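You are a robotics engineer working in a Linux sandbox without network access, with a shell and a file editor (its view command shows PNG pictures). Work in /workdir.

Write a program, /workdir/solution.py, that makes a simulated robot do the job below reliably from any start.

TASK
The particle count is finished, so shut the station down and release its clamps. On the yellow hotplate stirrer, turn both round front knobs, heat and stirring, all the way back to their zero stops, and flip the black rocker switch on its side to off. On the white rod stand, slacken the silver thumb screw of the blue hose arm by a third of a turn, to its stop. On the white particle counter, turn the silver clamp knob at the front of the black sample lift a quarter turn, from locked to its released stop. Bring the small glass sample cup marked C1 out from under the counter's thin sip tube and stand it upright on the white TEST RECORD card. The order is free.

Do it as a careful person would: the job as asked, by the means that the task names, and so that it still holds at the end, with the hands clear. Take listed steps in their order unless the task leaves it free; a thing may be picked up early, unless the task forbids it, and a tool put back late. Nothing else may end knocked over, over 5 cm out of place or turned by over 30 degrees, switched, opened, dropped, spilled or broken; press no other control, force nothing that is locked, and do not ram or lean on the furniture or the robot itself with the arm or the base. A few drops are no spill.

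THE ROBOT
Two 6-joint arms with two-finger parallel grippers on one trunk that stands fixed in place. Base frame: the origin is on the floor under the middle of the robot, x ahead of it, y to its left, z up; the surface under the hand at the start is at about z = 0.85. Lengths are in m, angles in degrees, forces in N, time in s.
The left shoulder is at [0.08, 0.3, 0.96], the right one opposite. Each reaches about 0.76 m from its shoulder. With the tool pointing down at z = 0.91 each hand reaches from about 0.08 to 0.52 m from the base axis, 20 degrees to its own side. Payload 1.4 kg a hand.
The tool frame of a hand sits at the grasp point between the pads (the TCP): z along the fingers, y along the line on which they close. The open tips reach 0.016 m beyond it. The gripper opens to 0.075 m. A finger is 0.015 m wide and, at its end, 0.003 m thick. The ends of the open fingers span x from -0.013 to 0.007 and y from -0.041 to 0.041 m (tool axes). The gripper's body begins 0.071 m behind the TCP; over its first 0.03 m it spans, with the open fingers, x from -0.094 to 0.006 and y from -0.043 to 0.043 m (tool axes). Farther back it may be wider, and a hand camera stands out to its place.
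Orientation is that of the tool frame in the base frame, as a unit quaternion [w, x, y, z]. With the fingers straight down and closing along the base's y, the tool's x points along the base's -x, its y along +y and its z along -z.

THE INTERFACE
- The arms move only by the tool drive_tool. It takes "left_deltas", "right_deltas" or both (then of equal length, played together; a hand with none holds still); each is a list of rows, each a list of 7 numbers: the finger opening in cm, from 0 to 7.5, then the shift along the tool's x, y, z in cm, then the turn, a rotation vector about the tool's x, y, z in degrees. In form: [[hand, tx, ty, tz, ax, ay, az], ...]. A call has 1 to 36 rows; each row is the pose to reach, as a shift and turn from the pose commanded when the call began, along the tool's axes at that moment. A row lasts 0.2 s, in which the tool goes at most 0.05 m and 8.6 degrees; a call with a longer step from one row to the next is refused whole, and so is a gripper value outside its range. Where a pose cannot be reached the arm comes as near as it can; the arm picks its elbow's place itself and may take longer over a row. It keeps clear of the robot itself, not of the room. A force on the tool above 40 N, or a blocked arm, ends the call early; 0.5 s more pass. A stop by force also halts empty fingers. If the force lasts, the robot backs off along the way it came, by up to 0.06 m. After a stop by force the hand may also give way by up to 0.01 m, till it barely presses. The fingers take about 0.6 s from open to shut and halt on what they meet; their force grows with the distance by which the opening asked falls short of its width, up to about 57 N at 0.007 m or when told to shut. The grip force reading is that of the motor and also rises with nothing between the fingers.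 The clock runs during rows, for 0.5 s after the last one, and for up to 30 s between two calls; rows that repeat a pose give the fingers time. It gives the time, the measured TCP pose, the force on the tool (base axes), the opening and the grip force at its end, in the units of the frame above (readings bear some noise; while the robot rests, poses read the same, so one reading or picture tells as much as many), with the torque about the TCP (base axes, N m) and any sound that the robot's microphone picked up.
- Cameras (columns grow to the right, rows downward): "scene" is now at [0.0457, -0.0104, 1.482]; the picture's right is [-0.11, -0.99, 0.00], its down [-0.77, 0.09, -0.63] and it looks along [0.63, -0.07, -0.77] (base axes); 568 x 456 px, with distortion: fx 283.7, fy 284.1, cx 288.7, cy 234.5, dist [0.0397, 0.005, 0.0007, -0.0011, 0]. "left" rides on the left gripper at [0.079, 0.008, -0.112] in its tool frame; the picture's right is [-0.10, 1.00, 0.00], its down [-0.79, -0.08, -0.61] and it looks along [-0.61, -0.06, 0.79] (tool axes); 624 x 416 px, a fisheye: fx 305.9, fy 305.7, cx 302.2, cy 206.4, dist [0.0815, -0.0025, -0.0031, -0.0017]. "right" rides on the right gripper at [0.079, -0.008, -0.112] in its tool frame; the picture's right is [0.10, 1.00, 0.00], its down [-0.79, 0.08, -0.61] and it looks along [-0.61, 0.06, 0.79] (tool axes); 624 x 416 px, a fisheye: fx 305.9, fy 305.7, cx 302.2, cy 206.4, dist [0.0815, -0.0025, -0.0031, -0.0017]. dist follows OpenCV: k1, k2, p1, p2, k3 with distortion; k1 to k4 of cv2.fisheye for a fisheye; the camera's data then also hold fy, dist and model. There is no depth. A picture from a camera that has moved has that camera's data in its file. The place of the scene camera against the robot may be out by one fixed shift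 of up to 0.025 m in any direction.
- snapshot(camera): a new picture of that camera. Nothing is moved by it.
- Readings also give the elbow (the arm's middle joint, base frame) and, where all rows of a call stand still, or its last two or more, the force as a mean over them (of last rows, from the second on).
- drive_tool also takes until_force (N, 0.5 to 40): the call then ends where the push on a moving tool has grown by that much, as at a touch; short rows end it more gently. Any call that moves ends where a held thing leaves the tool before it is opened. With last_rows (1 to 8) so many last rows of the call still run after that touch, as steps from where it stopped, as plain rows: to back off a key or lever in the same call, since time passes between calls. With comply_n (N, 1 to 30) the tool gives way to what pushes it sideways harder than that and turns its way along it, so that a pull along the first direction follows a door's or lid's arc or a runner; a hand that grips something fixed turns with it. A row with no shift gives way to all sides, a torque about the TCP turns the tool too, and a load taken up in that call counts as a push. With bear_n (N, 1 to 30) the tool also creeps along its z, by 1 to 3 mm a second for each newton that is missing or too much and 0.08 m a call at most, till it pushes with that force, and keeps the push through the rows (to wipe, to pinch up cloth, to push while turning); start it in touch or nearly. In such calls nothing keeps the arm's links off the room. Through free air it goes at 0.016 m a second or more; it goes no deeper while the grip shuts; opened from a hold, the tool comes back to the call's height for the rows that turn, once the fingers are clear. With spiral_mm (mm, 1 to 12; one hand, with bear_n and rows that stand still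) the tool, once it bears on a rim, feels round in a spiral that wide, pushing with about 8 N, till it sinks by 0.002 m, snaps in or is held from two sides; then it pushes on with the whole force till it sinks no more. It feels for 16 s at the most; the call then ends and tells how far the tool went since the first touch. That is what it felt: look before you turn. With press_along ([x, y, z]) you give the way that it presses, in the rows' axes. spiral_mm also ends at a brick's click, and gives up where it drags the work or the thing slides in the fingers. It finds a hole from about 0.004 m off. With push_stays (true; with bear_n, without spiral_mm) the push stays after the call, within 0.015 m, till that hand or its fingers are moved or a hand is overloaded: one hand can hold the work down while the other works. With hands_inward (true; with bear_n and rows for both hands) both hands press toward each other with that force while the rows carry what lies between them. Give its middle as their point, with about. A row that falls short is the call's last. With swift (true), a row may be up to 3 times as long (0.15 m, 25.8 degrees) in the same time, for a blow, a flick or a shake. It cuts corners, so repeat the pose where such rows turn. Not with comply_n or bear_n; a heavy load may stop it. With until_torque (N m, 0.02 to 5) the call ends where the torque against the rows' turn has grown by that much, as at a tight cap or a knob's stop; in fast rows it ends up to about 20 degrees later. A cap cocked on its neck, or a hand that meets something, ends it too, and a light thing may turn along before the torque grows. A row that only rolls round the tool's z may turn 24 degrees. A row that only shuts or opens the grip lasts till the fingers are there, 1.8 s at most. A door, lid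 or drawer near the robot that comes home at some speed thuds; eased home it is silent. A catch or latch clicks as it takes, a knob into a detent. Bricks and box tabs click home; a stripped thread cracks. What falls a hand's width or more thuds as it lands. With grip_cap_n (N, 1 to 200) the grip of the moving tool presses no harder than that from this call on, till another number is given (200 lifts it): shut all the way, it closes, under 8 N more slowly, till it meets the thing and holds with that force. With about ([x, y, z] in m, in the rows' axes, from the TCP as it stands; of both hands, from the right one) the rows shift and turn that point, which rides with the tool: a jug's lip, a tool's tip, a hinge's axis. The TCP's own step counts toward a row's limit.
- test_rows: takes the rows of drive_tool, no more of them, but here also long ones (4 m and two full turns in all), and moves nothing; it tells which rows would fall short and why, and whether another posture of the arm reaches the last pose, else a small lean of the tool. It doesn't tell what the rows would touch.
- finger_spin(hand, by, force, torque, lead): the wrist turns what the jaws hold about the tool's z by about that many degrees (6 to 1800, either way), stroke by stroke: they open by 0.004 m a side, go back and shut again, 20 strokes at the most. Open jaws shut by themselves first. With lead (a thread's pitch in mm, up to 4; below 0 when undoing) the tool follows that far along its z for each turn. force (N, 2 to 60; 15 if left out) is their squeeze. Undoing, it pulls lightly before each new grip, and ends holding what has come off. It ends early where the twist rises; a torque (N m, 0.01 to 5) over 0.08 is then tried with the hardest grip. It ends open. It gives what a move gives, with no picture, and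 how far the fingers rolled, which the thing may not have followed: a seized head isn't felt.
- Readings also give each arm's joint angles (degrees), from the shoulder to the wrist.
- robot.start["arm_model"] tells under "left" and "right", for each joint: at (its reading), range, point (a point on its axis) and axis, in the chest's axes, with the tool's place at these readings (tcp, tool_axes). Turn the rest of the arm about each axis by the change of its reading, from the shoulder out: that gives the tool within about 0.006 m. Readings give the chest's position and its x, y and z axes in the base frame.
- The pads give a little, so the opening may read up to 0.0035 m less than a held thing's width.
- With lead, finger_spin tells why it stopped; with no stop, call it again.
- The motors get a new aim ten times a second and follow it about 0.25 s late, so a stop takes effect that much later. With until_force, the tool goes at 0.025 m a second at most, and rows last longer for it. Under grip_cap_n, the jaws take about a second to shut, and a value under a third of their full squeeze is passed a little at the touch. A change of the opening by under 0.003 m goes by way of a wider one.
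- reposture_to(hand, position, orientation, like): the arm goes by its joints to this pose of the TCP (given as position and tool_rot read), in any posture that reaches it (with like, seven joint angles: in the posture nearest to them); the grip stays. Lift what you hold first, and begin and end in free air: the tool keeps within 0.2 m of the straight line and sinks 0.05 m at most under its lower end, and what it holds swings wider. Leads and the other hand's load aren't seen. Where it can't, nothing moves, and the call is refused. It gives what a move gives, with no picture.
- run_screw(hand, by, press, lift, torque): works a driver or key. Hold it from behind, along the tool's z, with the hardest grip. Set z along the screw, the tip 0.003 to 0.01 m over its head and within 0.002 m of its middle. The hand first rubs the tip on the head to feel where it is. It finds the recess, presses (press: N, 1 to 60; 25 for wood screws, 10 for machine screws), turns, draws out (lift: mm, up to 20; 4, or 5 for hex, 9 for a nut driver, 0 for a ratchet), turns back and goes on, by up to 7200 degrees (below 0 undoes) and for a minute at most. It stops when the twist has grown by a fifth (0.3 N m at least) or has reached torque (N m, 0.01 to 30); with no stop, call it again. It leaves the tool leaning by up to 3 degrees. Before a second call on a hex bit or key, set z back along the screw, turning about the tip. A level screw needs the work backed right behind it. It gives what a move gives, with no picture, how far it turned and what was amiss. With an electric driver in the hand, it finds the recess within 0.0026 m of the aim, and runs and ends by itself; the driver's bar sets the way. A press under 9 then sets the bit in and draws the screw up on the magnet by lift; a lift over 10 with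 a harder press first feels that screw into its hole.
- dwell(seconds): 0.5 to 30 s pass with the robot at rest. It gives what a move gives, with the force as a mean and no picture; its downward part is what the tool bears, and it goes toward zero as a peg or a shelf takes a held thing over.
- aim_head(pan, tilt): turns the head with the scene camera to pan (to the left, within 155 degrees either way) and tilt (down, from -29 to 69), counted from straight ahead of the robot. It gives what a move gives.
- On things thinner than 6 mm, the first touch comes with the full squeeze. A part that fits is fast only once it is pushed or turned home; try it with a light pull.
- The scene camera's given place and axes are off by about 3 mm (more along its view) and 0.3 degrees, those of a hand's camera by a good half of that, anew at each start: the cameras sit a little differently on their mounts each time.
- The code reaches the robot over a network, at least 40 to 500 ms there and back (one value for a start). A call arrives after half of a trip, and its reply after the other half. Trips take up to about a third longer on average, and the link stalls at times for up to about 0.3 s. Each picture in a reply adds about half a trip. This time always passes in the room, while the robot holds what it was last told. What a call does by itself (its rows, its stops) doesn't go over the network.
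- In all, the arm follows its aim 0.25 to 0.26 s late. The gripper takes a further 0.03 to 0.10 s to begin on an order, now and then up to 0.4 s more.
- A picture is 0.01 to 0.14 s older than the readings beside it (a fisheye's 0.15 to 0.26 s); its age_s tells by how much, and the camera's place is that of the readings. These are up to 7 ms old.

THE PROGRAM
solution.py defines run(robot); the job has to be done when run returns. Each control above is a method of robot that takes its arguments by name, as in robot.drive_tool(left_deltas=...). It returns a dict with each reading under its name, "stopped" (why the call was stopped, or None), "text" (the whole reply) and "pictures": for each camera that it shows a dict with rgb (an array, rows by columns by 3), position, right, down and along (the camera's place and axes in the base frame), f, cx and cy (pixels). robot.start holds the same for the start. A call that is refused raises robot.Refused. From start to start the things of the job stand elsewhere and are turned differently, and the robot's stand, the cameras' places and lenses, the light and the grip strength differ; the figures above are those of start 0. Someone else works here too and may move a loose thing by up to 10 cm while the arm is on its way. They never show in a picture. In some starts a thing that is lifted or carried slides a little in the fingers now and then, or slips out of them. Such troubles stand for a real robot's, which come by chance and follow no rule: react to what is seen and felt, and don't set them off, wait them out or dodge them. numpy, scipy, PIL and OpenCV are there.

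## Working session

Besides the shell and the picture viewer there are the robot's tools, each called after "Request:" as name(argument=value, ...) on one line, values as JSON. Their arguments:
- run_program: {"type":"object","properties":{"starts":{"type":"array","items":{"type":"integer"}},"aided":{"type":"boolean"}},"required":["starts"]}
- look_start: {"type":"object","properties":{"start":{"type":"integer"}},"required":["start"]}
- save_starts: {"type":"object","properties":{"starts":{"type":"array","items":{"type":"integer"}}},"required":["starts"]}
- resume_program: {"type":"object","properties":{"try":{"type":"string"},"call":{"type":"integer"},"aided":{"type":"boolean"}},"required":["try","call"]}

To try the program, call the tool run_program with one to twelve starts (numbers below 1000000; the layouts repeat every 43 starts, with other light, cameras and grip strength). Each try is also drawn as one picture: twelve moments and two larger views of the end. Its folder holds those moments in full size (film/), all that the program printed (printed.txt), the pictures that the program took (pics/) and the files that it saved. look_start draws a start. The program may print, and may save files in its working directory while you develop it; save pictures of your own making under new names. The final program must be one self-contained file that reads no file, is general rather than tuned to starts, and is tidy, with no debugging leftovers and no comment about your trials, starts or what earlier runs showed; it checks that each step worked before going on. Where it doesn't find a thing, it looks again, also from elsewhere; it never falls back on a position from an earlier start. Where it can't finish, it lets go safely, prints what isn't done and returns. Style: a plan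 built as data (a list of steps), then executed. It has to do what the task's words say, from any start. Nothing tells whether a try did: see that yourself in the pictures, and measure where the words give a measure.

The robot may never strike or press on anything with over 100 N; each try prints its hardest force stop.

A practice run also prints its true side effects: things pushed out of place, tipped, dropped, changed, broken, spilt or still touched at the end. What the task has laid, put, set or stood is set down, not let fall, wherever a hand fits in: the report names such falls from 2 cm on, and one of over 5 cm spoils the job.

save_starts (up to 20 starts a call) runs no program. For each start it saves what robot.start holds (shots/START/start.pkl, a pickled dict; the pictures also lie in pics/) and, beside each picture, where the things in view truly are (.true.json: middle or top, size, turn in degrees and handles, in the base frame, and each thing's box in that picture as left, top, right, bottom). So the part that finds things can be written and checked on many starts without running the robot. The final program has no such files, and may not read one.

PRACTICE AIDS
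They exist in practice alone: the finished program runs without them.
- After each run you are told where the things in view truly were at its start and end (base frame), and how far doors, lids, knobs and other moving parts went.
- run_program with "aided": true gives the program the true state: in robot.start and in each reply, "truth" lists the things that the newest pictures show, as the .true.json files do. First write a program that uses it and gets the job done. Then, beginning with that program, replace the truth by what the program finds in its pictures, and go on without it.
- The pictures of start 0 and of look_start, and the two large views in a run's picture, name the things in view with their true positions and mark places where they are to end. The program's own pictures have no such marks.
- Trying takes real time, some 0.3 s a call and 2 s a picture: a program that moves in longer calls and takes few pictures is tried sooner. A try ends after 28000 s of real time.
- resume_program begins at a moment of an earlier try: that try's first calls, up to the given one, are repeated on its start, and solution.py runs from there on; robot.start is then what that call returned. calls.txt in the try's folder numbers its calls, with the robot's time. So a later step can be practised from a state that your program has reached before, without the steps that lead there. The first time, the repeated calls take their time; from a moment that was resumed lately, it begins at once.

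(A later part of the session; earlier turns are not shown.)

Request:
run_program(starts=[7009,7010,7011,7012,7013,7014,7015,7016,7017,7018,7019,7020])

```text
start 7009: the program ran to its end; ended at 357 s after 225 calls; force stops 0; side effects: none; picture: runs/050_start7009/film.png
truly, at the start (base frame, m): heat knob middle [0.548, 0.191, 0.901], turned to 120.0 degrees (shut 0.0, open 270.0); stirring knob middle [0.551, 0.107, 0.901], turned to 135.0 degrees (shut 0.0, open 270.0); arm thumb screw middle [0.655, -0.008, 1.152], turned to 0.0 degrees (shut 0.0, open 120.0); sample cup middle [0.573, -0.287, 0.892], turned -170.0 degrees; test record card middle [0.43, -0.197, 0.851], turned 148.0 degrees; sample lift middle [0.584, -0.352, 0.884], slid to -0.0 (shut 0.0, open 0.035); control key middle [0.513, -0.542, 0.873], slid to -0.0 (shut 0.0, open 0.003); shift key middle [0.533, -0.549, 0.874], slid to -0.0 (shut 0.0, open 0.003); caps lock key middle [0.551, -0.541, 0.876], slid to -0.0 (shut 0.0, open 0.003); function key middle [0.516, -0.563, 0.873], slid to -0.0 (shut 0.0, open 0.003); tab key middle [0.57, -0.537, 0.878], slid to -0.0 (shut 0.0, open 0.003); grave key middle [0.588, -0.53, 0.88], slid to -0.0 (shut 0.0, open 0.003); system key middle [0.518, -0.582, 0.873], slid to -0.0 (shut 0.0, open 0.003); escape key middle [0.605, -0.527, 0.882], slid to -0.0 (shut 0.0, open 0.003); letter a key middle [0.554, -0.567, 0.876], slid to -0.0 (shut 0.0, open 0.003); letter z key middle [0.537, -0.579, 0.874], slid to -0.0 (shut 0.0, open 0.003)
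truly, at the end (base frame, m): heat knob middle [0.548, 0.191, 0.901], turned to 0.0 degrees (shut 0.0, open 270.0); stirring knob middle [0.551, 0.107, 0.901], turned to 0.0 degrees (shut 0.0, open 270.0); arm thumb screw middle [0.655, -0.009, 1.088], turned to 120.0 degrees (shut 0.0, open 120.0); lift clamp knob middle [0.543, -0.394, 0.902], turned to 90.0 degrees (shut 0.0, open 90.0); sample cup middle [0.424, -0.198, 0.87], turned -170.0 degrees; test record card middle [0.433, -0.196, 0.851], turned 148.0 degrees; control key middle [0.513, -0.542, 0.873], slid to -0.0 (shut 0.0, open 0.003); function key middle [0.516, -0.563, 0.873], slid to -0.0 (shut 0.0, open 0.003); shift key middle [0.533, -0.549, 0.874], slid to -0.0 (shut 0.0, open 0.003); system key middle [0.518, -0.582, 0.873], slid to -0.0 (shut 0.0, open 0.003); sample lift middle [0.584, -0.352, 0.884], slid to -0.0 (shut 0.0, open 0.035); caps lock key middle [0.551, -0.541, 0.876], slid to -0.0 (shut 0.0, open 0.003); alt key middle [0.521, -0.6, 0.873], slid to -0.0 (shut 0.0, open 0.003); letter z key middle [0.537, -0.579, 0.874], slid to -0.0 (shut 0.0, open 0.003); tab key middle [0.57, -0.537, 0.878], slid to -0.0 (shut 0.0, open 0.003); letter a key middle [0.554, -0.567, 0.876], slid to -0.0 (shut 0.0, open 0.003)
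truly, parts that move: heat knob turns from 0 (shut) to 270 (open) degrees: 120 at the start, -0 to 120 on the way, 0 at the end; stirring knob turns from 0 (shut) to 270 (open) degrees: 135 at the start, -0 to 135 on the way, 0 at the end; arm thumb screw turns from 0 (shut) to 120 (open) degrees: 0 at the start, 0 to 120 on the way, 120 at the end; sample lift slides from 0 (shut) to 35 (open) mm: -0 at the start, -0 to -0 on the way, -0 at the end; control key slides from 0 (shut) to 3 (open) mm: -0 at the start, -0 to -0 on the way, -0 at the end; shift key slides from 0 (shut) to 3 (open) mm: -0 at the start, -0 to -0 on the way, -0 at the end; caps lock key slides from 0 (shut) to 3 (open) mm: -0 at the start, -0 to -0 on the way, -0 at the end; function key slides from 0 (shut) to 3 (open) mm: -0 at the start, -0 to -0 on the way, -0 at the end

start 7010: the program ran to its end; ended at 322 s after 204 calls; force stops 0; side effects: none; picture: runs/050_start7010/film.png
truly, at the start (base frame, m): heat knob middle [0.558, -0.499, 0.901], turned to 120.0 degrees (shut 0.0, open 270.0); stirring knob middle [0.501, -0.561, 0.901], turned to 135.0 degrees (shut 0.0, open 270.0); stirrer power switch middle [0.697, -0.54, 0.902], turned to 13.0 degrees (shut -13.0, open 13.0); arm thumb screw middle [0.493, -0.717, 1.152], turned to 0.0 degrees (shut 0.0, open 120.0); lift clamp knob middle [0.141, -0.91, 0.902], turned to 0.0 degrees (shut 0.0, open 90.0); sample cup middle [0.209, -0.864, 0.892], turned -146.0 degrees; test record card middle [0.216, -0.66, 0.851], turned -62.0 degrees; sample lift middle [0.199, -0.909, 0.884], slid to -0.0 (shut 0.0, open 0.035); tube stand middle [0.535, -0.815, 1.21], turned -135.0 degrees; control key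 middle [0.015, -0.993, 0.873], slid to -0.0 (shut 0.0, open 0.003); shift key middle [0.024, -1.012, 0.874], slid to -0.0 (shut 0.0, open 0.003); caps lock key middle [0.042, -1.02, 0.876], slid to -0.0 (shut 0.0, open 0.003); tab key middle [0.059, -1.03, 0.878], slid to -0.0 (shut 0.0, open 0.003); tote lid middle [0.332, -0.863, 0.539], turned -135.0 degrees
truly, at the end (base frame, m): heat knob middle [0.558, -0.499, 0.901], turned to 0.0 degrees (shut 0.0, open 270.0); stirring knob middle [0.501, -0.561, 0.901], turned to 0.0 degrees (shut 0.0, open 270.0); stirrer power switch middle [0.698, -0.541, 0.902], turned to -11.0 degrees (shut -13.0, open 13.0); arm thumb screw middle [0.493, -0.715, 1.083], turned to 120.0 degrees (shut 0.0, open 120.0); lift clamp knob middle [0.141, -0.91, 0.902], turned to 90.0 degrees (shut 0.0, open 90.0); sample cup middle [0.215, -0.665, 0.87], turned -146.0 degrees; test record card middle [0.217, -0.664, 0.851], turned -62.0 degrees; blue hose arm middle [0.538, -0.713, 1.097], turned to -0.0 degrees (shut 0.0, open 110.0)
truly, parts that move: heat knob turns from 0 (shut) to 270 (open) degrees: 120 at the start, -0 to 120 on the way, 0 at the end; stirring knob turns from 0 (shut) to 270 (open) degrees: 135 at the start, -0 to 135.1 on the way, 0 at the end; stirrer power switch turns from -13 (shut) to 13 (open) degrees: 13 at the start, -11 to 13 on the way, -11 at the end; arm thumb screw turns from 0 (shut) to 120 (open) degrees: 0 at the start, 0 to 120 on the way, 120 at the end; lift clamp knob turns from 0 (shut) to 90 (open) degrees: 0 at the start, 0 to 90 on the way, 90 at the end; sample lift slides from 0 (shut) to 35 (open) mm: -0 at the start, -0 to -0 on the way, -0 at the end; control key slides from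 0 (shut) to 3 (open) mm: -0 at the start, -0 to -0 on the way, -0 at the end; shift key slides from 0 (shut) to 3 (open) mm: -0 at the start, -0 to -0 on the way, -0 at the end

start 7011: the program ran to its end; ended at 385 s after 223 calls; force stops 0; side effects: none; picture: runs/050_start7011/film.png
truly, at the start (base frame, m): heat knob middle [0.498, -0.009, 0.901], turned to 120.0 degrees (shut 0.0, open 270.0); stirring knob middle [0.501, -0.093, 0.901], turned to 135.0 degrees (shut 0.0, open 270.0); stirrer power switch middle [0.625, 0.061, 0.902], turned to 13.0 degrees (shut -13.0, open 13.0); arm thumb screw middle [0.605, -0.208, 1.152], turned to 0.0 degrees (shut 0.0, open 120.0); lift clamp knob middle [0.493, -0.594, 0.902], turned to 0.0 degrees (shut 0.0, open 90.0); sample cup middle [0.533, -0.477, 0.892], turned 95.0 degrees; test record card middle [0.365, -0.247, 0.851], turned 150.0 degrees; sample lift middle [0.534, -0.552, 0.884], slid to -0.0 (shut 0.0, open 0.035); tube stand middle [0.705, -0.248, 1.21], turned -90.0 degrees; hotplate stirrer middle [0.649, -0.044, 0.9], turned -87.0 degrees; blue hose arm middle [0.636, -0.175, 1.165], turned to 0.0 degrees (shut 0.0, open 110.0); big beaker middle [0.676, -0.034, 1.03], turned -38.0 degrees; tote lid middle [0.595, -0.425, 0.539], turned -90.0 degrees
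truly, at the end (base frame, m): heat knob middle [0.498, -0.009, 0.901], turned to 0.0 degrees (shut 0.0, open 270.0); stirring knob middle [0.501, -0.093, 0.901], turned to 0.0 degrees (shut 0.0, open 270.0); stirrer power switch middle [0.626, 0.061, 0.902], turned to -13.0 degrees (shut -13.0, open 13.0); arm thumb screw middle [0.605, -0.208, 1.084], turned to 120.0 degrees (shut 0.0, open 120.0); lift clamp knob middle [0.493, -0.594, 0.902], turned to 90.0 degrees (shut 0.0, open 90.0); sample cup middle [0.363, -0.245, 0.87], turned 94.0 degrees; test record card middle [0.367, -0.246, 0.851], turned 150.0 degrees; sample lift middle [0.534, -0.552, 0.884], slid to -0.0 (shut 0.0, open 0.035); blue hose arm middle [0.636, -0.175, 1.097], turned to -0.0 degrees (shut 0.0, open 110.0)
truly, parts that move: heat knob turns from 0 (shut) to 270 (open) degrees: 120 at the start, -0 to 120.1 on the way, 0 at the end; stirring knob turns from 0 (shut) to 270 (open) degrees: 135 at the start, -0 to 135 on the way, 0 at the end; stirrer power switch turns from -13 (shut) to 13 (open) degrees: 13 at the start, -13 to 13 on the way, -13 at the end; arm thumb screw turns from 0 (shut) to 120 (open) degrees: 0 at the start, 0 to 120 on the way, 120 at the end; lift clamp knob turns from 0 (shut) to 90 (open) degrees: 0 at the start, 0 to 90 on the way, 90 at the end; sample lift slides from 0 (shut) to 35 (open) mm: -0 at the start, -0 to -0 on the way, -0 at the end; blue hose arm turns from 0 (shut) to 110 (open) degrees: 0 at the start, 0 to 1.3 on the way, -0 at the end; boss sleeve slides from -250 (shut) to 300 (open) mm: -0 at the start, -68 to -0 on the way, -68 at the end

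start 7012: the program ran to its end; ended at 354 s after 215 calls; force stops 0; side effects: none; picture: runs/050_start7012/film.png
truly, at the start (base frame, m): heat knob middle [0.598, 0.141, 0.901], turned to 120.0 degrees (shut 0.0, open 270.0); stirring knob middle [0.601, 0.057, 0.901], turned to 135.0 degrees (shut 0.0, open 270.0); arm thumb screw middle [0.705, -0.058, 1.152], turned to 0.0 degrees (shut 0.0, open 120.0); lift clamp knob middle [0.593, -0.444, 0.902], turned to 0.0 degrees (shut 0.0, open 90.0); sample cup middle [0.64, -0.331, 0.892], turned 44.0 degrees; test record card middle [0.538, -0.183, 0.851], turned 145.0 degrees; sample lift middle [0.634, -0.402, 0.884], slid to -0.0 (shut 0.0, open 0.035); control key middle [0.563, -0.592, 0.873], slid to -0.0 (shut 0.0, open 0.003); shift key middle [0.583, -0.599, 0.874], slid to -0.0 (shut 0.0, open 0.003); function key middle [0.566, -0.613, 0.873], slid to -0.0 (shut 0.0, open 0.003); caps lock key middle [0.601, -0.591, 0.876], slid to -0.0 (shut 0.0, open 0.003); tab key middle [0.62, -0.587, 0.878], slid to -0.0 (shut 0.0, open 0.003); grave key middle [0.638, -0.58, 0.88], slid to -0.0 (shut 0.0, open 0.003); system key middle [0.568, -0.632, 0.873], slid to -0.0 (shut 0.0, open 0.003); escape key middle [0.655, -0.577, 0.882], slid to -0.0 (shut 0.0, open 0.003); letter a key middle [0.604, -0.617, 0.876], slid to -0.0 (shut 0.0, open 0.003)
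truly, at the end (base frame, m): heat knob middle [0.598, 0.141, 0.901], turned to 0.0 degrees (shut 0.0, open 270.0); stirring knob middle [0.601, 0.057, 0.901], turned to 0.0 degrees (shut 0.0, open 270.0); arm thumb screw middle [0.705, -0.058, 1.084], turned to 120.0 degrees (shut 0.0, open 120.0); lift clamp knob middle [0.593, -0.444, 0.902], turned to 90.0 degrees (shut 0.0, open 90.0); sample cup middle [0.537, -0.181, 0.87], turned 42.0 degrees; test record card middle [0.539, -0.183, 0.851], turned 145.0 degrees; control key middle [0.563, -0.592, 0.873], slid to -0.0 (shut 0.0, open 0.003); sample lift middle [0.634, -0.402, 0.884], slid to -0.0 (shut 0.0, open 0.035); function key middle [0.566, -0.613, 0.873], slid to -0.0 (shut 0.0, open 0.003); shift key middle [0.583, -0.599, 0.874], slid to -0.0 (shut 0.0, open 0.003); system key middle [0.568, -0.632, 0.873], slid to -0.0 (shut 0.0, open 0.003); caps lock key middle [0.601, -0.591, 0.876], slid to -0.0 (shut 0.0, open 0.003)
truly, parts that move: heat knob turns from 0 (shut) to 270 (open) degrees: 120 at the start, -0 to 120 on the way, 0 at the end; stirring knob turns from 0 (shut) to 270 (open) degrees: 135 at the start, -0 to 135 on the way, 0 at the end; arm thumb screw turns from 0 (shut) to 120 (open) degrees: 0 at the start, 0 to 120 on the way, 120 at the end; lift clamp knob turns from 0 (shut) to 90 (open) degrees: 0 at the start, 0 to 90 on the way, 90 at the end; sample lift slides from 0 (shut) to 35 (open) mm: -0 at the start, -0 to -0 on the way, -0 at the end; control key slides from 0 (shut) to 3 (open) mm: -0 at the start, -0 to -0 on the way, -0 at the end; shift key slides from 0 (shut) to 3 (open) mm: -0 at the start, -0 to -0 on the way, -0 at the end; function key slides from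 0 (shut) to 3 (open) mm: -0 at the start, -0 to -0 on the way, -0 at the end

start 7013: the program ran to its end; ended at 385 s after 234 calls; force stops 0; side effects: none; picture: runs/050_start7013/film.png
truly, at the start (base frame, m): heat knob middle [0.498, 0.291, 0.901], turned to 120.0 degrees (shut 0.0, open 270.0); stirring knob middle [0.501, 0.207, 0.901], turned to 135.0 degrees (shut 0.0, open 270.0); stirrer power switch middle [0.625, 0.361, 0.902], turned to 13.0 degrees (shut -13.0, open 13.0); arm thumb screw middle [0.605, 0.092, 1.152], turned to 0.0 degrees (shut 0.0, open 120.0); lift clamp knob middle [0.493, -0.294, 0.902], turned to 0.0 degrees (shut 0.0, open 90.0); sample cup middle [0.53, -0.217, 0.892], turned 38.0 degrees; test record card middle [0.41, 0.053, 0.851], turned 73.0 degrees; function key middle [0.466, -0.463, 0.873], slid to -0.0 (shut 0.0, open 0.003); shift key middle [0.483, -0.449, 0.874], slid to -0.0 (shut 0.0, open 0.003); sample lift middle [0.534, -0.252, 0.884], slid to -0.0 (shut 0.0, open 0.035); system key middle [0.468, -0.482, 0.873], slid to -0.0 (shut 0.0, open 0.003); letter z key middle [0.487, -0.479, 0.874], slid to -0.0 (shut 0.0, open 0.003); letter a key middle [0.504, -0.467, 0.876], slid to -0.0 (shut 0.0, open 0.003); alt key middle [0.471, -0.5, 0.873], slid to -0.0 (shut 0.0, open 0.003); letter q key middle [0.523, -0.46, 0.878], slid to -0.0 (shut 0.0, open 0.003); letter x key middle [0.489, -0.498, 0.874], slid to -0.0 (shut 0.0, open 0.003)
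truly, at the end (base frame, m): heat knob middle [0.498, 0.291, 0.901], turned to 0.0 degrees (shut 0.0, open 270.0); stirring knob middle [0.501, 0.207, 0.901], turned to 0.1 degrees (shut 0.0, open 270.0); arm thumb screw middle [0.605, 0.092, 1.084], turned to 120.0 degrees (shut 0.0, open 120.0); lift clamp knob middle [0.493, -0.294, 0.902], turned to 90.0 degrees (shut 0.0, open 90.0); sample cup middle [0.411, 0.058, 0.87], turned 37.0 degrees; test record card middle [0.411, 0.055, 0.851], turned 73.0 degrees; control key middle [0.463, -0.442, 0.873], slid to -0.0 (shut 0.0, open 0.003); function key middle [0.466, -0.463, 0.873], slid to -0.0 (shut 0.0, open 0.003); system key middle [0.468, -0.482, 0.873], slid to -0.0 (shut 0.0, open 0.003); shift key middle [0.483, -0.449, 0.874], slid to -0.0 (shut 0.0, open 0.003); alt key middle [0.471, -0.5, 0.873], slid to -0.0 (shut 0.0, open 0.003); letter z key middle [0.487, -0.479, 0.874], slid to -0.0 (shut 0.0, open 0.003); caps lock key middle [0.501, -0.441, 0.876], slid to -0.0 (shut 0.0, open 0.003); letter x key middle [0.489, -0.498, 0.874], slid to -0.0 (shut 0.0, open 0.003); letter a key middle [0.504, -0.467, 0.876], slid to -0.0 (shut 0.0, open 0.003); tab key middle [0.52, -0.437, 0.878], slid to -0.0 (shut 0.0, open 0.003)
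truly, parts that move: heat knob turns from 0 (shut) to 270 (open) degrees: 120 at the start, -0 to 120 on the way, 0 at the end; stirring knob turns from 0 (shut) to 270 (open) degrees: 135 at the start, -0 to 135 on the way, 0.1 at the end; stirrer power switch turns from -13 (shut) to 13 (open) degrees: 13 at the start, -13 to 13 on the way, -13 at the end; arm thumb screw turns from 0 (shut) to 120 (open) degrees: 0 at the start, 0 to 120 on the way, 120 at the end; lift clamp knob turns from 0 (shut) to 90 (open) degrees: 0 at the start, 0 to 90 on the way, 90 at the end; function key slides from 0 (shut) to 3 (open) mm: -0 at the start, -0 to -0 on the way, -0 at the end; shift key slides from 0 (shut) to 3 (open) mm: -0 at the start, -0 to -0 on the way, -0 at the end; sample lift slides from 0 (shut) to 35 (open) mm: -0 at the start, -0 to -0 on the way, -0 at the end

start 7014: the program ran to its end; ended at 382 s after 234 calls; force stops 0; side effects: none; picture: runs/050_start7014/film.png
truly, at the start (base frame, m): heat knob middle [0.648, 0.241, 0.901], turned to 120.0 degrees (shut 0.0, open 270.0); stirring knob middle [0.651, 0.157, 0.901], turned to 135.0 degrees (shut 0.0, open 270.0); arm thumb screw middle [0.755, 0.042, 1.152], turned to 0.0 degrees (shut 0.0, open 120.0); lift clamp knob middle [0.643, -0.344, 0.902], turned to 0.0 degrees (shut 0.0, open 90.0); sample cup middle [0.662, -0.251, 0.892], turned -137.0 degrees; test record card middle [0.567, -0.137, 0.851], turned -174.0 degrees; sample lift middle [0.684, -0.302, 0.884], slid to -0.0 (shut 0.0, open 0.035); control key middle [0.613, -0.492, 0.873], slid to -0.0 (shut 0.0, open 0.003); function key middle [0.616, -0.513, 0.873], slid to -0.0 (shut 0.0, open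 0.003); shift key middle [0.633, -0.499, 0.874], slid to -0.0 (shut 0.0, open 0.003); caps lock key middle [0.651, -0.491, 0.876], slid to -0.0 (shut 0.0, open 0.003); system key middle [0.618, -0.532, 0.873], slid to -0.0 (shut 0.0, open 0.003); tab key middle [0.67, -0.487, 0.878], slid to -0.0 (shut 0.0, open 0.003); letter z key middle [0.637, -0.529, 0.874], slid to -0.0 (shut 0.0, open 0.003); alt key middle [0.621, -0.55, 0.873], slid to -0.0 (shut 0.0, open 0.003); letter a key middle [0.654, -0.517, 0.876], slid to -0.0 (shut 0.0, open 0.003)
truly, at the end (base frame, m): heat knob middle [0.648, 0.241, 0.901], turned to 0.0 degrees (shut 0.0, open 270.0); stirring knob middle [0.651, 0.157, 0.901], turned to 0.0 degrees (shut 0.0, open 270.0); stirrer power switch middle [0.776, 0.311, 0.902], turned to -13.0 degrees (shut -13.0, open 13.0); arm thumb screw middle [0.755, 0.042, 1.084], turned to 119.9 degrees (shut 0.0, open 120.0); lift clamp knob middle [0.643, -0.344, 0.902], turned to 90.0 degrees (shut 0.0, open 90.0); sample cup middle [0.565, -0.134, 0.87], turned -137.0 degrees; test record card middle [0.569, -0.136, 0.851], turned -174.0 degrees; control key middle [0.613, -0.492, 0.873], slid to -0.0 (shut 0.0, open 0.003); function key middle [0.616, -0.513, 0.873], slid to -0.0 (shut 0.0, open 0.003); system key middle [0.618, -0.532, 0.873], slid to -0.0 (shut 0.0, open 0.003); shift key middle [0.633, -0.499, 0.874], slid to -0.0 (shut 0.0, open 0.003); alt key middle [0.621, -0.55, 0.873], slid to -0.0 (shut 0.0, open 0.003); letter z key middle [0.637, -0.529, 0.874], slid to -0.0 (shut 0.0, open 0.003)
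truly, parts that move: heat knob turns from 0 (shut) to 270 (open) degrees: 120 at the start, -0 to 120 on the way, 0 at the end; stirring knob turns from 0 (shut) to 270 (open) degrees: 135 at the start, -0 to 135 on the way, 0 at the end; arm thumb screw turns from 0 (shut) to 120 (open) degrees: 0 at the start, 0 to 120 on the way, 119.9 at the end; lift clamp knob turns from 0 (shut) to 90 (open) degrees: 0 at the start, 0 to 90 on the way, 90 at the end; sample lift slides from 0 (shut) to 35 (open) mm: -0 at the start, -0 to -0 on the way, -0 at the end; control key slides from 0 (shut) to 3 (open) mm: -0 at the start, -0 to -0 on the way, -0 at the end; function key slides from 0 (shut) to 3 (open) mm: -0 at the start, -0 to -0 on the way, -0 at the end; shift key slides from 0 (shut) to 3 (open) mm: -0 at the start, -0 to -0 on the way, -0 at the end

start 7015: the program ran to its end; ended at 336 s after 208 calls; force stops 0; side effects: none; picture: runs/050_start7015/film.png
truly, at the start (base frame, m): heat knob middle [0.648, 0.241, 0.901], turned to 120.0 degrees (shut 0.0, open 270.0); stirring knob middle [0.651, 0.157, 0.901], turned to 135.0 degrees (shut 0.0, open 270.0); arm thumb screw middle [0.755, 0.042, 1.152], turned to 0.0 degrees (shut 0.0, open 120.0); lift clamp knob middle [0.643, -0.344, 0.902], turned to 0.0 degrees (shut 0.0, open 90.0); sample cup middle [0.667, -0.23, 0.892], turned 68.0 degrees; test record card middle [0.532, -0.154, 0.851], turned -62.0 degrees; sample lift middle [0.684, -0.302, 0.884], slid to -0.0 (shut 0.0, open 0.035); control key middle [0.613, -0.492, 0.873], slid to -0.0 (shut 0.0, open 0.003); function key middle [0.616, -0.513, 0.873], slid to -0.0 (shut 0.0, open 0.003); shift key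 middle [0.633, -0.499, 0.874], slid to -0.0 (shut 0.0, open 0.003); caps lock key middle [0.651, -0.491, 0.876], slid to -0.0 (shut 0.0, open 0.003); system key middle [0.618, -0.532, 0.873], slid to -0.0 (shut 0.0, open 0.003); tab key middle [0.67, -0.487, 0.878], slid to -0.0 (shut 0.0, open 0.003); letter z key middle [0.637, -0.529, 0.874], slid to -0.0 (shut 0.0, open 0.003); alt key middle [0.621, -0.55, 0.873], slid to -0.0 (shut 0.0, open 0.003); letter a key middle [0.654, -0.517, 0.876], slid to -0.0 (shut 0.0, open 0.003)
truly, at the end (base frame, m): heat knob middle [0.648, 0.241, 0.901], turned to 0.0 degrees (shut 0.0, open 270.0); stirring knob middle [0.651, 0.157, 0.901], turned to 0.0 degrees (shut 0.0, open 270.0); stirrer power switch middle [0.776, 0.311, 0.902], turned to -13.0 degrees (shut -13.0, open 13.0); arm thumb screw middle [0.756, 0.042, 1.083], turned to 120.0 degrees (shut 0.0, open 120.0); lift clamp knob middle [0.643, -0.344, 0.902], turned to 90.0 degrees (shut 0.0, open 90.0); sample cup middle [0.532, -0.153, 0.87], turned 68.0 degrees; test record card middle [0.533, -0.153, 0.851], turned -62.0 degrees; control key middle [0.613, -0.492, 0.873], slid to -0.0 (shut 0.0, open 0.003); function key middle [0.616, -0.513, 0.873], slid to -0.0 (shut 0.0, open 0.003); system key middle [0.618, -0.532, 0.873], slid to -0.0 (shut 0.0, open 0.003); shift key middle [0.633, -0.499, 0.874], slid to -0.0 (shut 0.0, open 0.003); alt key middle [0.621, -0.55, 0.873], slid to -0.0 (shut 0.0, open 0.003)
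truly, parts that move: heat knob turns from 0 (shut) to 270 (open) degrees: 120 at the start, -0 to 120 on the way, 0 at the end; stirring knob turns from 0 (shut) to 270 (open) degrees: 135 at the start, -0 to 135 on the way, 0 at the end; arm thumb screw turns from 0 (shut) to 120 (open) degrees: 0 at the start, 0 to 120 on the way, 120 at the end; lift clamp knob turns from 0 (shut) to 90 (open) degrees: 0 at the start, 0 to 90 on the way, 90 at the end; sample lift slides from 0 (shut) to 35 (open) mm: -0 at the start, -0 to -0 on the way, -0 at the end; control key slides from 0 (shut) to 3 (open) mm: -0 at the start, -0 to -0 on the way, -0 at the end; function key slides from 0 (shut) to 3 (open) mm: -0 at the start, -0 to -0 on the way, -0 at the end; shift key slides from 0 (shut) to 3 (open) mm: -0 at the start, -0 to -0 on the way, -0 at the end

start 7016: the program ran to its end; ended at 391 s after 228 calls; force stops 0; side effects: none; picture: runs/050_start7016/film.png
truly, at the start (base frame, m): heat knob middle [0.548, 0.141, 0.901], turned to 120.0 degrees (shut 0.0, open 270.0); stirring knob middle [0.551, 0.057, 0.901], turned to 135.0 degrees (shut 0.0, open 270.0); arm thumb screw middle [0.655, -0.058, 1.152], turned to 0.0 degrees (shut 0.0, open 120.0); lift clamp knob middle [0.543, -0.444, 0.902], turned to 0.0 degrees (shut 0.0, open 90.0); sample cup middle [0.598, -0.336, 0.892], turned -177.0 degrees; test record card middle [0.41, -0.09, 0.851], turned 147.0 degrees; sample lift middle [0.584, -0.402, 0.884], slid to -0.0 (shut 0.0, open 0.035); control key middle [0.513, -0.592, 0.873], slid to -0.0 (shut 0.0, open 0.003); shift key middle [0.533, -0.599, 0.874], slid to -0.0 (shut 0.0, open 0.003); caps lock key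 middle [0.551, -0.591, 0.876], slid to -0.0 (shut 0.0, open 0.003); tab key middle [0.57, -0.587, 0.878], slid to -0.0 (shut 0.0, open 0.003); function key middle [0.516, -0.613, 0.873], slid to -0.0 (shut 0.0, open 0.003); grave key middle [0.588, -0.58, 0.88], slid to -0.0 (shut 0.0, open 0.003); escape key middle [0.605, -0.577, 0.882], slid to -0.0 (shut 0.0, open 0.003); system key middle [0.518, -0.632, 0.873], slid to -0.0 (shut 0.0, open 0.003); letter a key middle [0.554, -0.617, 0.876], slid to -0.0 (shut 0.0, open 0.003)
truly, at the end (base frame, m): heat knob middle [0.548, 0.141, 0.901], turned to 0.0 degrees (shut 0.0, open 270.0); stirring knob middle [0.551, 0.057, 0.901], turned to 0.0 degrees (shut 0.0, open 270.0); arm thumb screw middle [0.655, -0.058, 1.085], turned to 119.9 degrees (shut 0.0, open 120.0); lift clamp knob middle [0.543, -0.444, 0.902], turned to 90.0 degrees (shut 0.0, open 90.0); sample cup middle [0.409, -0.089, 0.87], turned -177.0 degrees; test record card middle [0.411, -0.089, 0.851], turned 147.0 degrees; sample lift middle [0.584, -0.402, 0.884], slid to -0.0 (shut 0.0, open 0.035); control key middle [0.513, -0.592, 0.873], slid to -0.0 (shut 0.0, open 0.003); function key middle [0.516, -0.613, 0.873], slid to -0.0 (shut 0.0, open 0.003); shift key middle [0.533, -0.599, 0.874], slid to -0.0 (shut 0.0, open 0.003); caps lock key middle [0.551, -0.591, 0.876], slid to -0.0 (shut 0.0, open 0.003); system key middle [0.518, -0.632, 0.873], slid to -0.0 (shut 0.0, open 0.003); tab key middle [0.57, -0.587, 0.878], slid to -0.0 (shut 0.0, open 0.003); letter z key middle [0.537, -0.629, 0.874], slid to -0.0 (shut 0.0, open 0.003); alt key middle [0.521, -0.65, 0.873], slid to -0.0 (shut 0.0, open 0.003); grave key middle [0.588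, -0.58, 0.88], slid to -0.0 (shut 0.0, open 0.003)
truly, parts that move: heat knob turns from 0 (shut) to 270 (open) degrees: 120 at the start, -0 to 120.1 on the way, 0 at the end; stirring knob turns from 0 (shut) to 270 (open) degrees: 135 at the start, -0 to 135 on the way, 0 at the end; arm thumb screw turns from 0 (shut) to 120 (open) degrees: 0 at the start, 0 to 120 on the way, 119.9 at the end; lift clamp knob turns from 0 (shut) to 90 (open) degrees: 0 at the start, 0 to 90 on the way, 90 at the end; sample lift slides from 0 (shut) to 35 (open) mm: -0 at the start, -0 to 0.2 on the way, -0 at the end; control key slides from 0 (shut) to 3 (open) mm: -0 at the start, -0 to -0 on the way, -0 at the end; shift key slides from 0 (shut) to 3 (open) mm: -0 at the start, -0 to -0 on the way, -0 at the end; caps lock key slides from 0 (shut) to 3 (open) mm: -0 at the start, -0 to -0 on the way, -0 at the end

start 7017: the program ran to its end; ended at 383 s after 240 calls; force stops 0; side effects: none; picture: runs/050_start7017/film.png
truly, at the start (base frame, m): heat knob middle [0.548, -0.159, 0.901], turned to 120.0 degrees (shut 0.0, open 270.0); stirring knob middle [0.551, -0.243, 0.901], turned to 135.0 degrees (shut 0.0, open 270.0); stirrer power switch middle [0.675, -0.089, 0.902], turned to 13.0 degrees (shut -13.0, open 13.0); arm thumb screw middle [0.655, -0.358, 1.152], turned to 0.0 degrees (shut 0.0, open 120.0); sample cup middle [0.59, -0.62, 0.892], turned 81.0 degrees; test record card middle [0.392, -0.496, 0.851], turned -87.0 degrees; hotplate stirrer middle [0.699, -0.194, 0.9], turned -87.0 degrees; tube stand middle [0.755, -0.398, 1.21], turned -90.0 degrees; big beaker middle [0.726, -0.184, 1.03], turned -38.0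 degrees; blue hose arm middle [0.686, -0.325, 1.165], turned to 0.0 degrees (shut 0.0, open 110.0); sample lift middle [0.584, -0.702, 0.884], slid to -0.0 (shut 0.0, open 0.035)
truly, at the end (base frame, m): heat knob middle [0.548, -0.159, 0.901], turned to 0.0 degrees (shut 0.0, open 270.0); stirring knob middle [0.551, -0.243, 0.901], turned to 0.0 degrees (shut 0.0, open 270.0); stirrer power switch middle [0.676, -0.089, 0.902], turned to -13.0 degrees (shut -13.0, open 13.0); arm thumb screw middle [0.655, -0.358, 1.084], turned to 120.0 degrees (shut 0.0, open 120.0); lift clamp knob middle [0.543, -0.744, 0.902], turned to 90.0 degrees (shut 0.0, open 90.0); sample cup middle [0.393, -0.5, 0.87], turned 81.0 degrees; test record card middle [0.394, -0.497, 0.851], turned -88.0 degrees; blue hose arm middle [0.685, -0.325, 1.097], turned to -0.0 degrees (shut 0.0, open 110.0)
truly, parts that move: heat knob turns from 0 (shut) to 270 (open) degrees: 120 at the start, -0 to 120.2 on the way, 0 at the end; stirring knob turns from 0 (shut) to 270 (open) degrees: 135 at the start, -0 to 135 on the way, 0 at the end; stirrer power switch turns from -13 (shut) to 13 (open) degrees: 13 at the start, -13 to 13 on the way, -13 at the end; arm thumb screw turns from 0 (shut) to 120 (open) degrees: 0 at the start, 0 to 120 on the way, 120 at the end; blue hose arm turns from 0 (shut) to 110 (open) degrees: 0 at the start, 0 to 3 on the way, -0 at the end; sample lift slides from 0 (shut) to 35 (open) mm: -0 at the start, -0 to -0 on the way, -0 at the end; lift clamp knob turns from 0 (shut) to 90 (open) degrees: 0 at the start, 0 to 90 on the way, 90 at the end; boss sleeve slides from -250 (shut) to 300 (open) mm: -0 at the start, -68 to -0 on the way, -68 at the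 end

start 7018: the program ran to its end; ended at 366 s after 238 calls; force stops 0; side effects: none; picture: runs/050_start7018/film.png
truly, at the start (base frame, m): heat knob middle [0.598, 0.191, 0.901], turned to 120.0 degrees (shut 0.0, open 270.0); stirring knob middle [0.601, 0.107, 0.901], turned to 135.0 degrees (shut 0.0, open 270.0); arm thumb screw middle [0.705, -0.008, 1.152], turned to 0.0 degrees (shut 0.0, open 120.0); lift clamp knob middle [0.593, -0.394, 0.902], turned to 0.0 degrees (shut 0.0, open 90.0); sample cup middle [0.639, -0.311, 0.892], turned -44.0 degrees; test record card middle [0.466, -0.193, 0.851], turned 111.0 degrees; sample lift middle [0.634, -0.352, 0.884], slid to -0.0 (shut 0.0, open 0.035); control key middle [0.563, -0.542, 0.873], slid to -0.0 (shut 0.0, open 0.003); shift key middle [0.583, -0.549, 0.874], slid to -0.0 (shut 0.0, open 0.003); function key middle [0.566, -0.563, 0.873], slid to -0.0 (shut 0.0, open 0.003); caps lock key middle [0.601, -0.541, 0.876], slid to -0.0 (shut 0.0, open 0.003); tab key middle [0.62, -0.537, 0.878], slid to -0.0 (shut 0.0, open 0.003); system key middle [0.568, -0.582, 0.873], slid to -0.0 (shut 0.0, open 0.003); grave key middle [0.638, -0.53, 0.88], slid to -0.0 (shut 0.0, open 0.003); letter z key middle [0.587, -0.579, 0.874], slid to -0.0 (shut 0.0, open 0.003); letter a key middle [0.604, -0.567, 0.876], slid to -0.0 (shut 0.0, open 0.003)
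truly, at the end (base frame, m): heat knob middle [0.598, 0.191, 0.901], turned to 0.0 degrees (shut 0.0, open 270.0); stirring knob middle [0.601, 0.107, 0.901], turned to 0.0 degrees (shut 0.0, open 270.0); arm thumb screw middle [0.705, -0.008, 1.084], turned to 119.4 degrees (shut 0.0, open 120.0); lift clamp knob middle [0.593, -0.394, 0.902], turned to 90.0 degrees (shut 0.0, open 90.0); sample cup middle [0.466, -0.191, 0.87], turned -45.0 degrees; test record card middle [0.471, -0.191, 0.851], turned 111.0 degrees; control key middle [0.563, -0.542, 0.873], slid to -0.0 (shut 0.0, open 0.003); function key middle [0.566, -0.563, 0.873], slid to -0.0 (shut 0.0, open 0.003); shift key middle [0.583, -0.549, 0.874], slid to -0.0 (shut 0.0, open 0.003); system key middle [0.568, -0.582, 0.873], slid to -0.0 (shut 0.0, open 0.003); sample lift middle [0.634, -0.352, 0.884], slid to -0.0 (shut 0.0, open 0.035); caps lock key middle [0.601, -0.541, 0.876], slid to -0.0 (shut 0.0, open 0.003); alt key middle [0.571, -0.6, 0.873], slid to -0.0 (shut 0.0, open 0.003); letter z key middle [0.587, -0.579, 0.874], slid to -0.0 (shut 0.0, open 0.003); letter a key middle [0.604, -0.567, 0.876], slid to -0.0 (shut 0.0, open 0.003); tab key middle [0.62, -0.537, 0.878], slid to -0.0 (shut 0.0, open 0.003)
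truly, parts that move: heat knob turns from 0 (shut) to 270 (open) degrees: 120 at the start, -0 to 120.3 on the way, 0 at the end; stirring knob turns from 0 (shut) to 270 (open) degrees: 135 at the start, -0 to 135 on the way, 0 at the end; arm thumb screw turns from 0 (shut) to 120 (open) degrees: 0 at the start, 0 to 120 on the way, 119.4 at the end; lift clamp knob turns from 0 (shut) to 90 (open) degrees: 0 at the start, 0 to 90 on the way, 90 at the end; sample lift slides from 0 (shut) to 35 (open) mm: -0 at the start, -0 to -0 on the way, -0 at the end; control key slides from 0 (shut) to 3 (open) mm: -0 at the start, -0 to -0 on the way, -0 at the end; shift key slides from 0 (shut) to 3 (open) mm: -0 at the start, -0 to -0 on the way, -0 at the end; function key slides from 0 (shut) to 3 (open) mm: -0 at the start, -0 to -0 on the way, -0 at the end

start 7019: the program ran to its end; ended at 515 s after 275 calls; force stops 0; side effects: none; picture: runs/050_start7019/film.png
truly, at the start (base frame, m): heat knob middle [0.648, 0.191, 0.901], turned to 120.0 degrees (shut 0.0, open 270.0); stirring knob middle [0.651, 0.107, 0.901], turned to 135.0 degrees (shut 0.0, open 270.0); arm thumb screw middle [0.755, -0.008, 1.152], turned to 0.0 degrees (shut 0.0, open 120.0); lift clamp knob middle [0.643, -0.394, 0.902], turned to 0.0 degrees (shut 0.0, open 90.0); sample cup middle [0.667, -0.278, 0.892], turned 152.0 degrees; test record card middle [0.533, 0.028, 0.851], turned -44.0 degrees; sample lift middle [0.684, -0.352, 0.884], slid to -0.0 (shut 0.0, open 0.035); control key middle [0.613, -0.542, 0.873], slid to -0.0 (shut 0.0, open 0.003); function key middle [0.616, -0.563, 0.873], slid to -0.0 (shut 0.0, open 0.003); shift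 key middle [0.633, -0.549, 0.874], slid to -0.0 (shut 0.0, open 0.003); caps lock key middle [0.651, -0.541, 0.876], slid to -0.0 (shut 0.0, open 0.003); system key middle [0.618, -0.582, 0.873], slid to -0.0 (shut 0.0, open 0.003); tab key middle [0.67, -0.537, 0.878], slid to -0.0 (shut 0.0, open 0.003); letter z key middle [0.637, -0.579, 0.874], slid to -0.0 (shut 0.0, open 0.003); grave key middle [0.688, -0.53, 0.88], slid to -0.0 (shut 0.0, open 0.003); letter a key middle [0.654, -0.567, 0.876], slid to -0.0 (shut 0.0, open 0.003)
truly, at the end (base frame, m): heat knob middle [0.648, 0.191, 0.901], turned to 0.2 degrees (shut 0.0, open 270.0); stirring knob middle [0.651, 0.107, 0.901], turned to 0.1 degrees (shut 0.0, open 270.0); arm thumb screw middle [0.755, -0.006, 1.082], turned to 120.0 degrees (shut 0.0, open 120.0); lift clamp knob middle [0.643, -0.394, 0.902], turned to 90.0 degrees (shut 0.0, open 90.0); sample cup middle [0.534, 0.03, 0.87], turned 151.0 degrees; test record card middle [0.536, 0.03, 0.851], turned -44.0 degrees; control key middle [0.613, -0.542, 0.873], slid to -0.0 (shut 0.0, open 0.003); function key middle [0.616, -0.563, 0.873], slid to -0.0 (shut 0.0, open 0.003); shift key middle [0.633, -0.549, 0.874], slid to -0.0 (shut 0.0, open 0.003); system key middle [0.618, -0.582, 0.873], slid to -0.0 (shut 0.0, open 0.003)
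truly, parts that move: heat knob turns from 0 (shut) to 270 (open) degrees: 120 at the start, -0 to 120 on the way, 0.2 at the end; stirring knob turns from 0 (shut) to 270 (open) degrees: 135 at the start, -0 to 135.1 on the way, 0.1 at the end; arm thumb screw turns from 0 (shut) to 120 (open) degrees: 0 at the start, 0 to 120 on the way, 120 at the end; lift clamp knob turns from 0 (shut) to 90 (open) degrees: 0 at the start, 0 to 90 on the way, 90 at the end; sample lift slides from 0 (shut) to 35 (open) mm: -0 at the start, -0 to -0 on the way, -0 at the end; control key slides from 0 (shut) to 3 (open) mm: -0 at the start, -0 to -0 on the way, -0 at the end; function key slides from 0 (shut) to 3 (open) mm: -0 at the start, -0 to -0 on the way, -0 at the end; shift key slides from 0 (shut) to 3 (open) mm: -0 at the start, -0 to -0 on the way, -0 at the end

start 7020: the program ran to its end; ended at 1501 s after 815 calls; force stops 0; side effects: none; picture: runs/050_start7020/film.png
truly, at the start (base frame, m): heat knob middle [0.498, 0.191, 0.901], turned to 120.0 degrees (shut 0.0, open 270.0); stirring knob middle [0.501, 0.107, 0.901], turned to 135.0 degrees (shut 0.0, open 270.0); arm thumb screw middle [0.605, -0.008, 1.152], turned to 0.0 degrees (shut 0.0, open 120.0); lift clamp knob middle [0.493, -0.394, 0.902], turned to 0.0 degrees (shut 0.0, open 90.0); sample cup middle [0.548, -0.271, 0.892], turned -5.0 degrees; test record card middle [0.377, -0.108, 0.851], turned 100.0 degrees; sample lift middle [0.534, -0.352, 0.884], slid to -0.0 (shut 0.0, open 0.035); control key middle [0.463, -0.542, 0.873], slid to -0.0 (shut 0.0, open 0.003); shift key middle [0.483, -0.549, 0.874], slid to -0.0 (shut 0.0, open 0.003); function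 key middle [0.466, -0.563, 0.873], slid to -0.0 (shut 0.0, open 0.003); hotplate stirrer middle [0.649, 0.156, 0.9], turned -87.0 degrees; caps lock key middle [0.501, -0.541, 0.876], slid to -0.0 (shut 0.0, open 0.003); tab key middle [0.52, -0.537, 0.878], slid to -0.0 (shut 0.0, open 0.003); system key middle [0.468, -0.582, 0.873], slid to -0.0 (shut 0.0, open 0.003); grave key middle [0.538, -0.53, 0.88], slid to -0.0 (shut 0.0, open 0.003); letter z key middle [0.487, -0.579, 0.874], slid to -0.0 (shut 0.0, open 0.003)
truly, at the end (base frame, m): heat knob middle [0.498, 0.191, 0.901], turned to 0.0 degrees (shut 0.0, open 270.0); stirring knob middle [0.501, 0.107, 0.901], turned to 0.0 degrees (shut 0.0, open 270.0); stirrer power switch middle [0.626, 0.261, 0.902], turned to -13.0 degrees (shut -13.0, open 13.0); arm thumb screw middle [0.605, -0.007, 1.083], turned to 120.0 degrees (shut 0.0, open 120.0); lift clamp knob middle [0.493, -0.394, 0.902], turned to 90.0 degrees (shut 0.0, open 90.0); sample cup middle [0.376, -0.107, 0.87], turned -6.0 degrees; test record card middle [0.379, -0.107, 0.851], turned 100.0 degrees; control key middle [0.463, -0.542, 0.873], slid to -0.0 (shut 0.0, open 0.003); sample lift middle [0.534, -0.352, 0.884], slid to -0.0 (shut 0.0, open 0.035); function key middle [0.466, -0.563, 0.873], slid to -0.0 (shut 0.0, open 0.003); shift key middle [0.483, -0.549, 0.874], slid to -0.0 (shut 0.0, open 0.003); caps lock key middle [0.501, -0.541, 0.876], slid to -0.0 (shut 0.0, open 0.003); system key middle [0.468, -0.582, 0.873], slid to -0.0 (shut 0.0, open 0.003); letter z key middle [0.487, -0.579, 0.874], slid to -0.0 (shut 0.0, open 0.003); tab key middle [0.52, -0.537, 0.878], slid to -0.0 (shut 0.0, open 0.003); alt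 key middle [0.471, -0.6, 0.873], slid to -0.0 (shut 0.0, open 0.003)
truly, parts that move: heat knob turns from 0 (shut) to 270 (open) degrees: 120 at the start, -0 to 120 on the way, 0 at the end; stirring knob turns from 0 (shut) to 270 (open) degrees: 135 at the start, -0 to 135 on the way, 0 at the end; arm thumb screw turns from 0 (shut) to 120 (open) degrees: 0 at the start, 0 to 120 on the way, 120 at the end; lift clamp knob turns from 0 (shut) to 90 (open) degrees: 0 at the start, 0 to 90 on the way, 90 at the end; sample lift slides from 0 (shut) to 35 (open) mm: -0 at the start, -0 to -0 on the way, -0 at the end; control key slides from 0 (shut) to 3 (open) mm: -0 at the start, -0 to -0 on the way, -0 at the end; shift key slides from 0 (shut) to 3 (open) mm: -0 at the start, -0 to -0 on the way, -0 at the end; function key slides from 0 (shut) to 3 (open) mm: -0 at the start, -0 to -0 on the way, -0 at the end
Not done: stand the cup on the card (the cup is not to be seen from the right hand)
```

```bash
cd /workdir && ls runs/050_start7020/pics | grep png | sed 's/.png//' | tr '\n' ' ' | cut -c1-900; python - <<'E'
from PIL import Image, ImageDraw
import glob
F=sorted(glob.glob('/workdir/runs/050_start7020/pics/*_right.png'))[1:]
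print(len(F))
F=F[:12]
W=Image.new('RGB',(416*3,277*4))
for i,f in enumerate(F):
    m=Image.open(f).rotate(180).resize((416,277)); ImageDraw.Draw(m).text((4,4),f[-13:-4],fill=(255,0,0)); W.paste(m,(416*(i%3),277*(i//3)))
W.save('/workdir/view/b.png')
E
```

```text
000_left 000_right 000_scene 007_scene 011_left 015_left 018_left 032_left 035_left 039_left 042_left 056_left 060_left 072_left 076_left 088_left 092_left 095_left 099_left 102_left 137_left 142_right 145_right 149_right 152_right 156_right 159_right 163_right 166_right 169_right 173_right 176_right 179_right 183_right 186_right 189_right 193_right 196_right 199_right 203_right 206_right 209_right 213_right 216_right 219_right 223_right 226_right 229_right 232_right 236_right 240_right 243_right 246_right 250_right 253_right 256_right 259_right 263_right 266_right 269_right 272_right 276_right 279_right 282_right 285_right 289_right 292_right 295_right 298_right 302_right 305_right 308_right 311_right 314_right 317_right 321_right 324_right 327_right 330_right 333_right 337_right 340_right 343_right 346_right 349_right 353_right 356_right 359_right 362_right 365_right 368_right 372_righ
215
```

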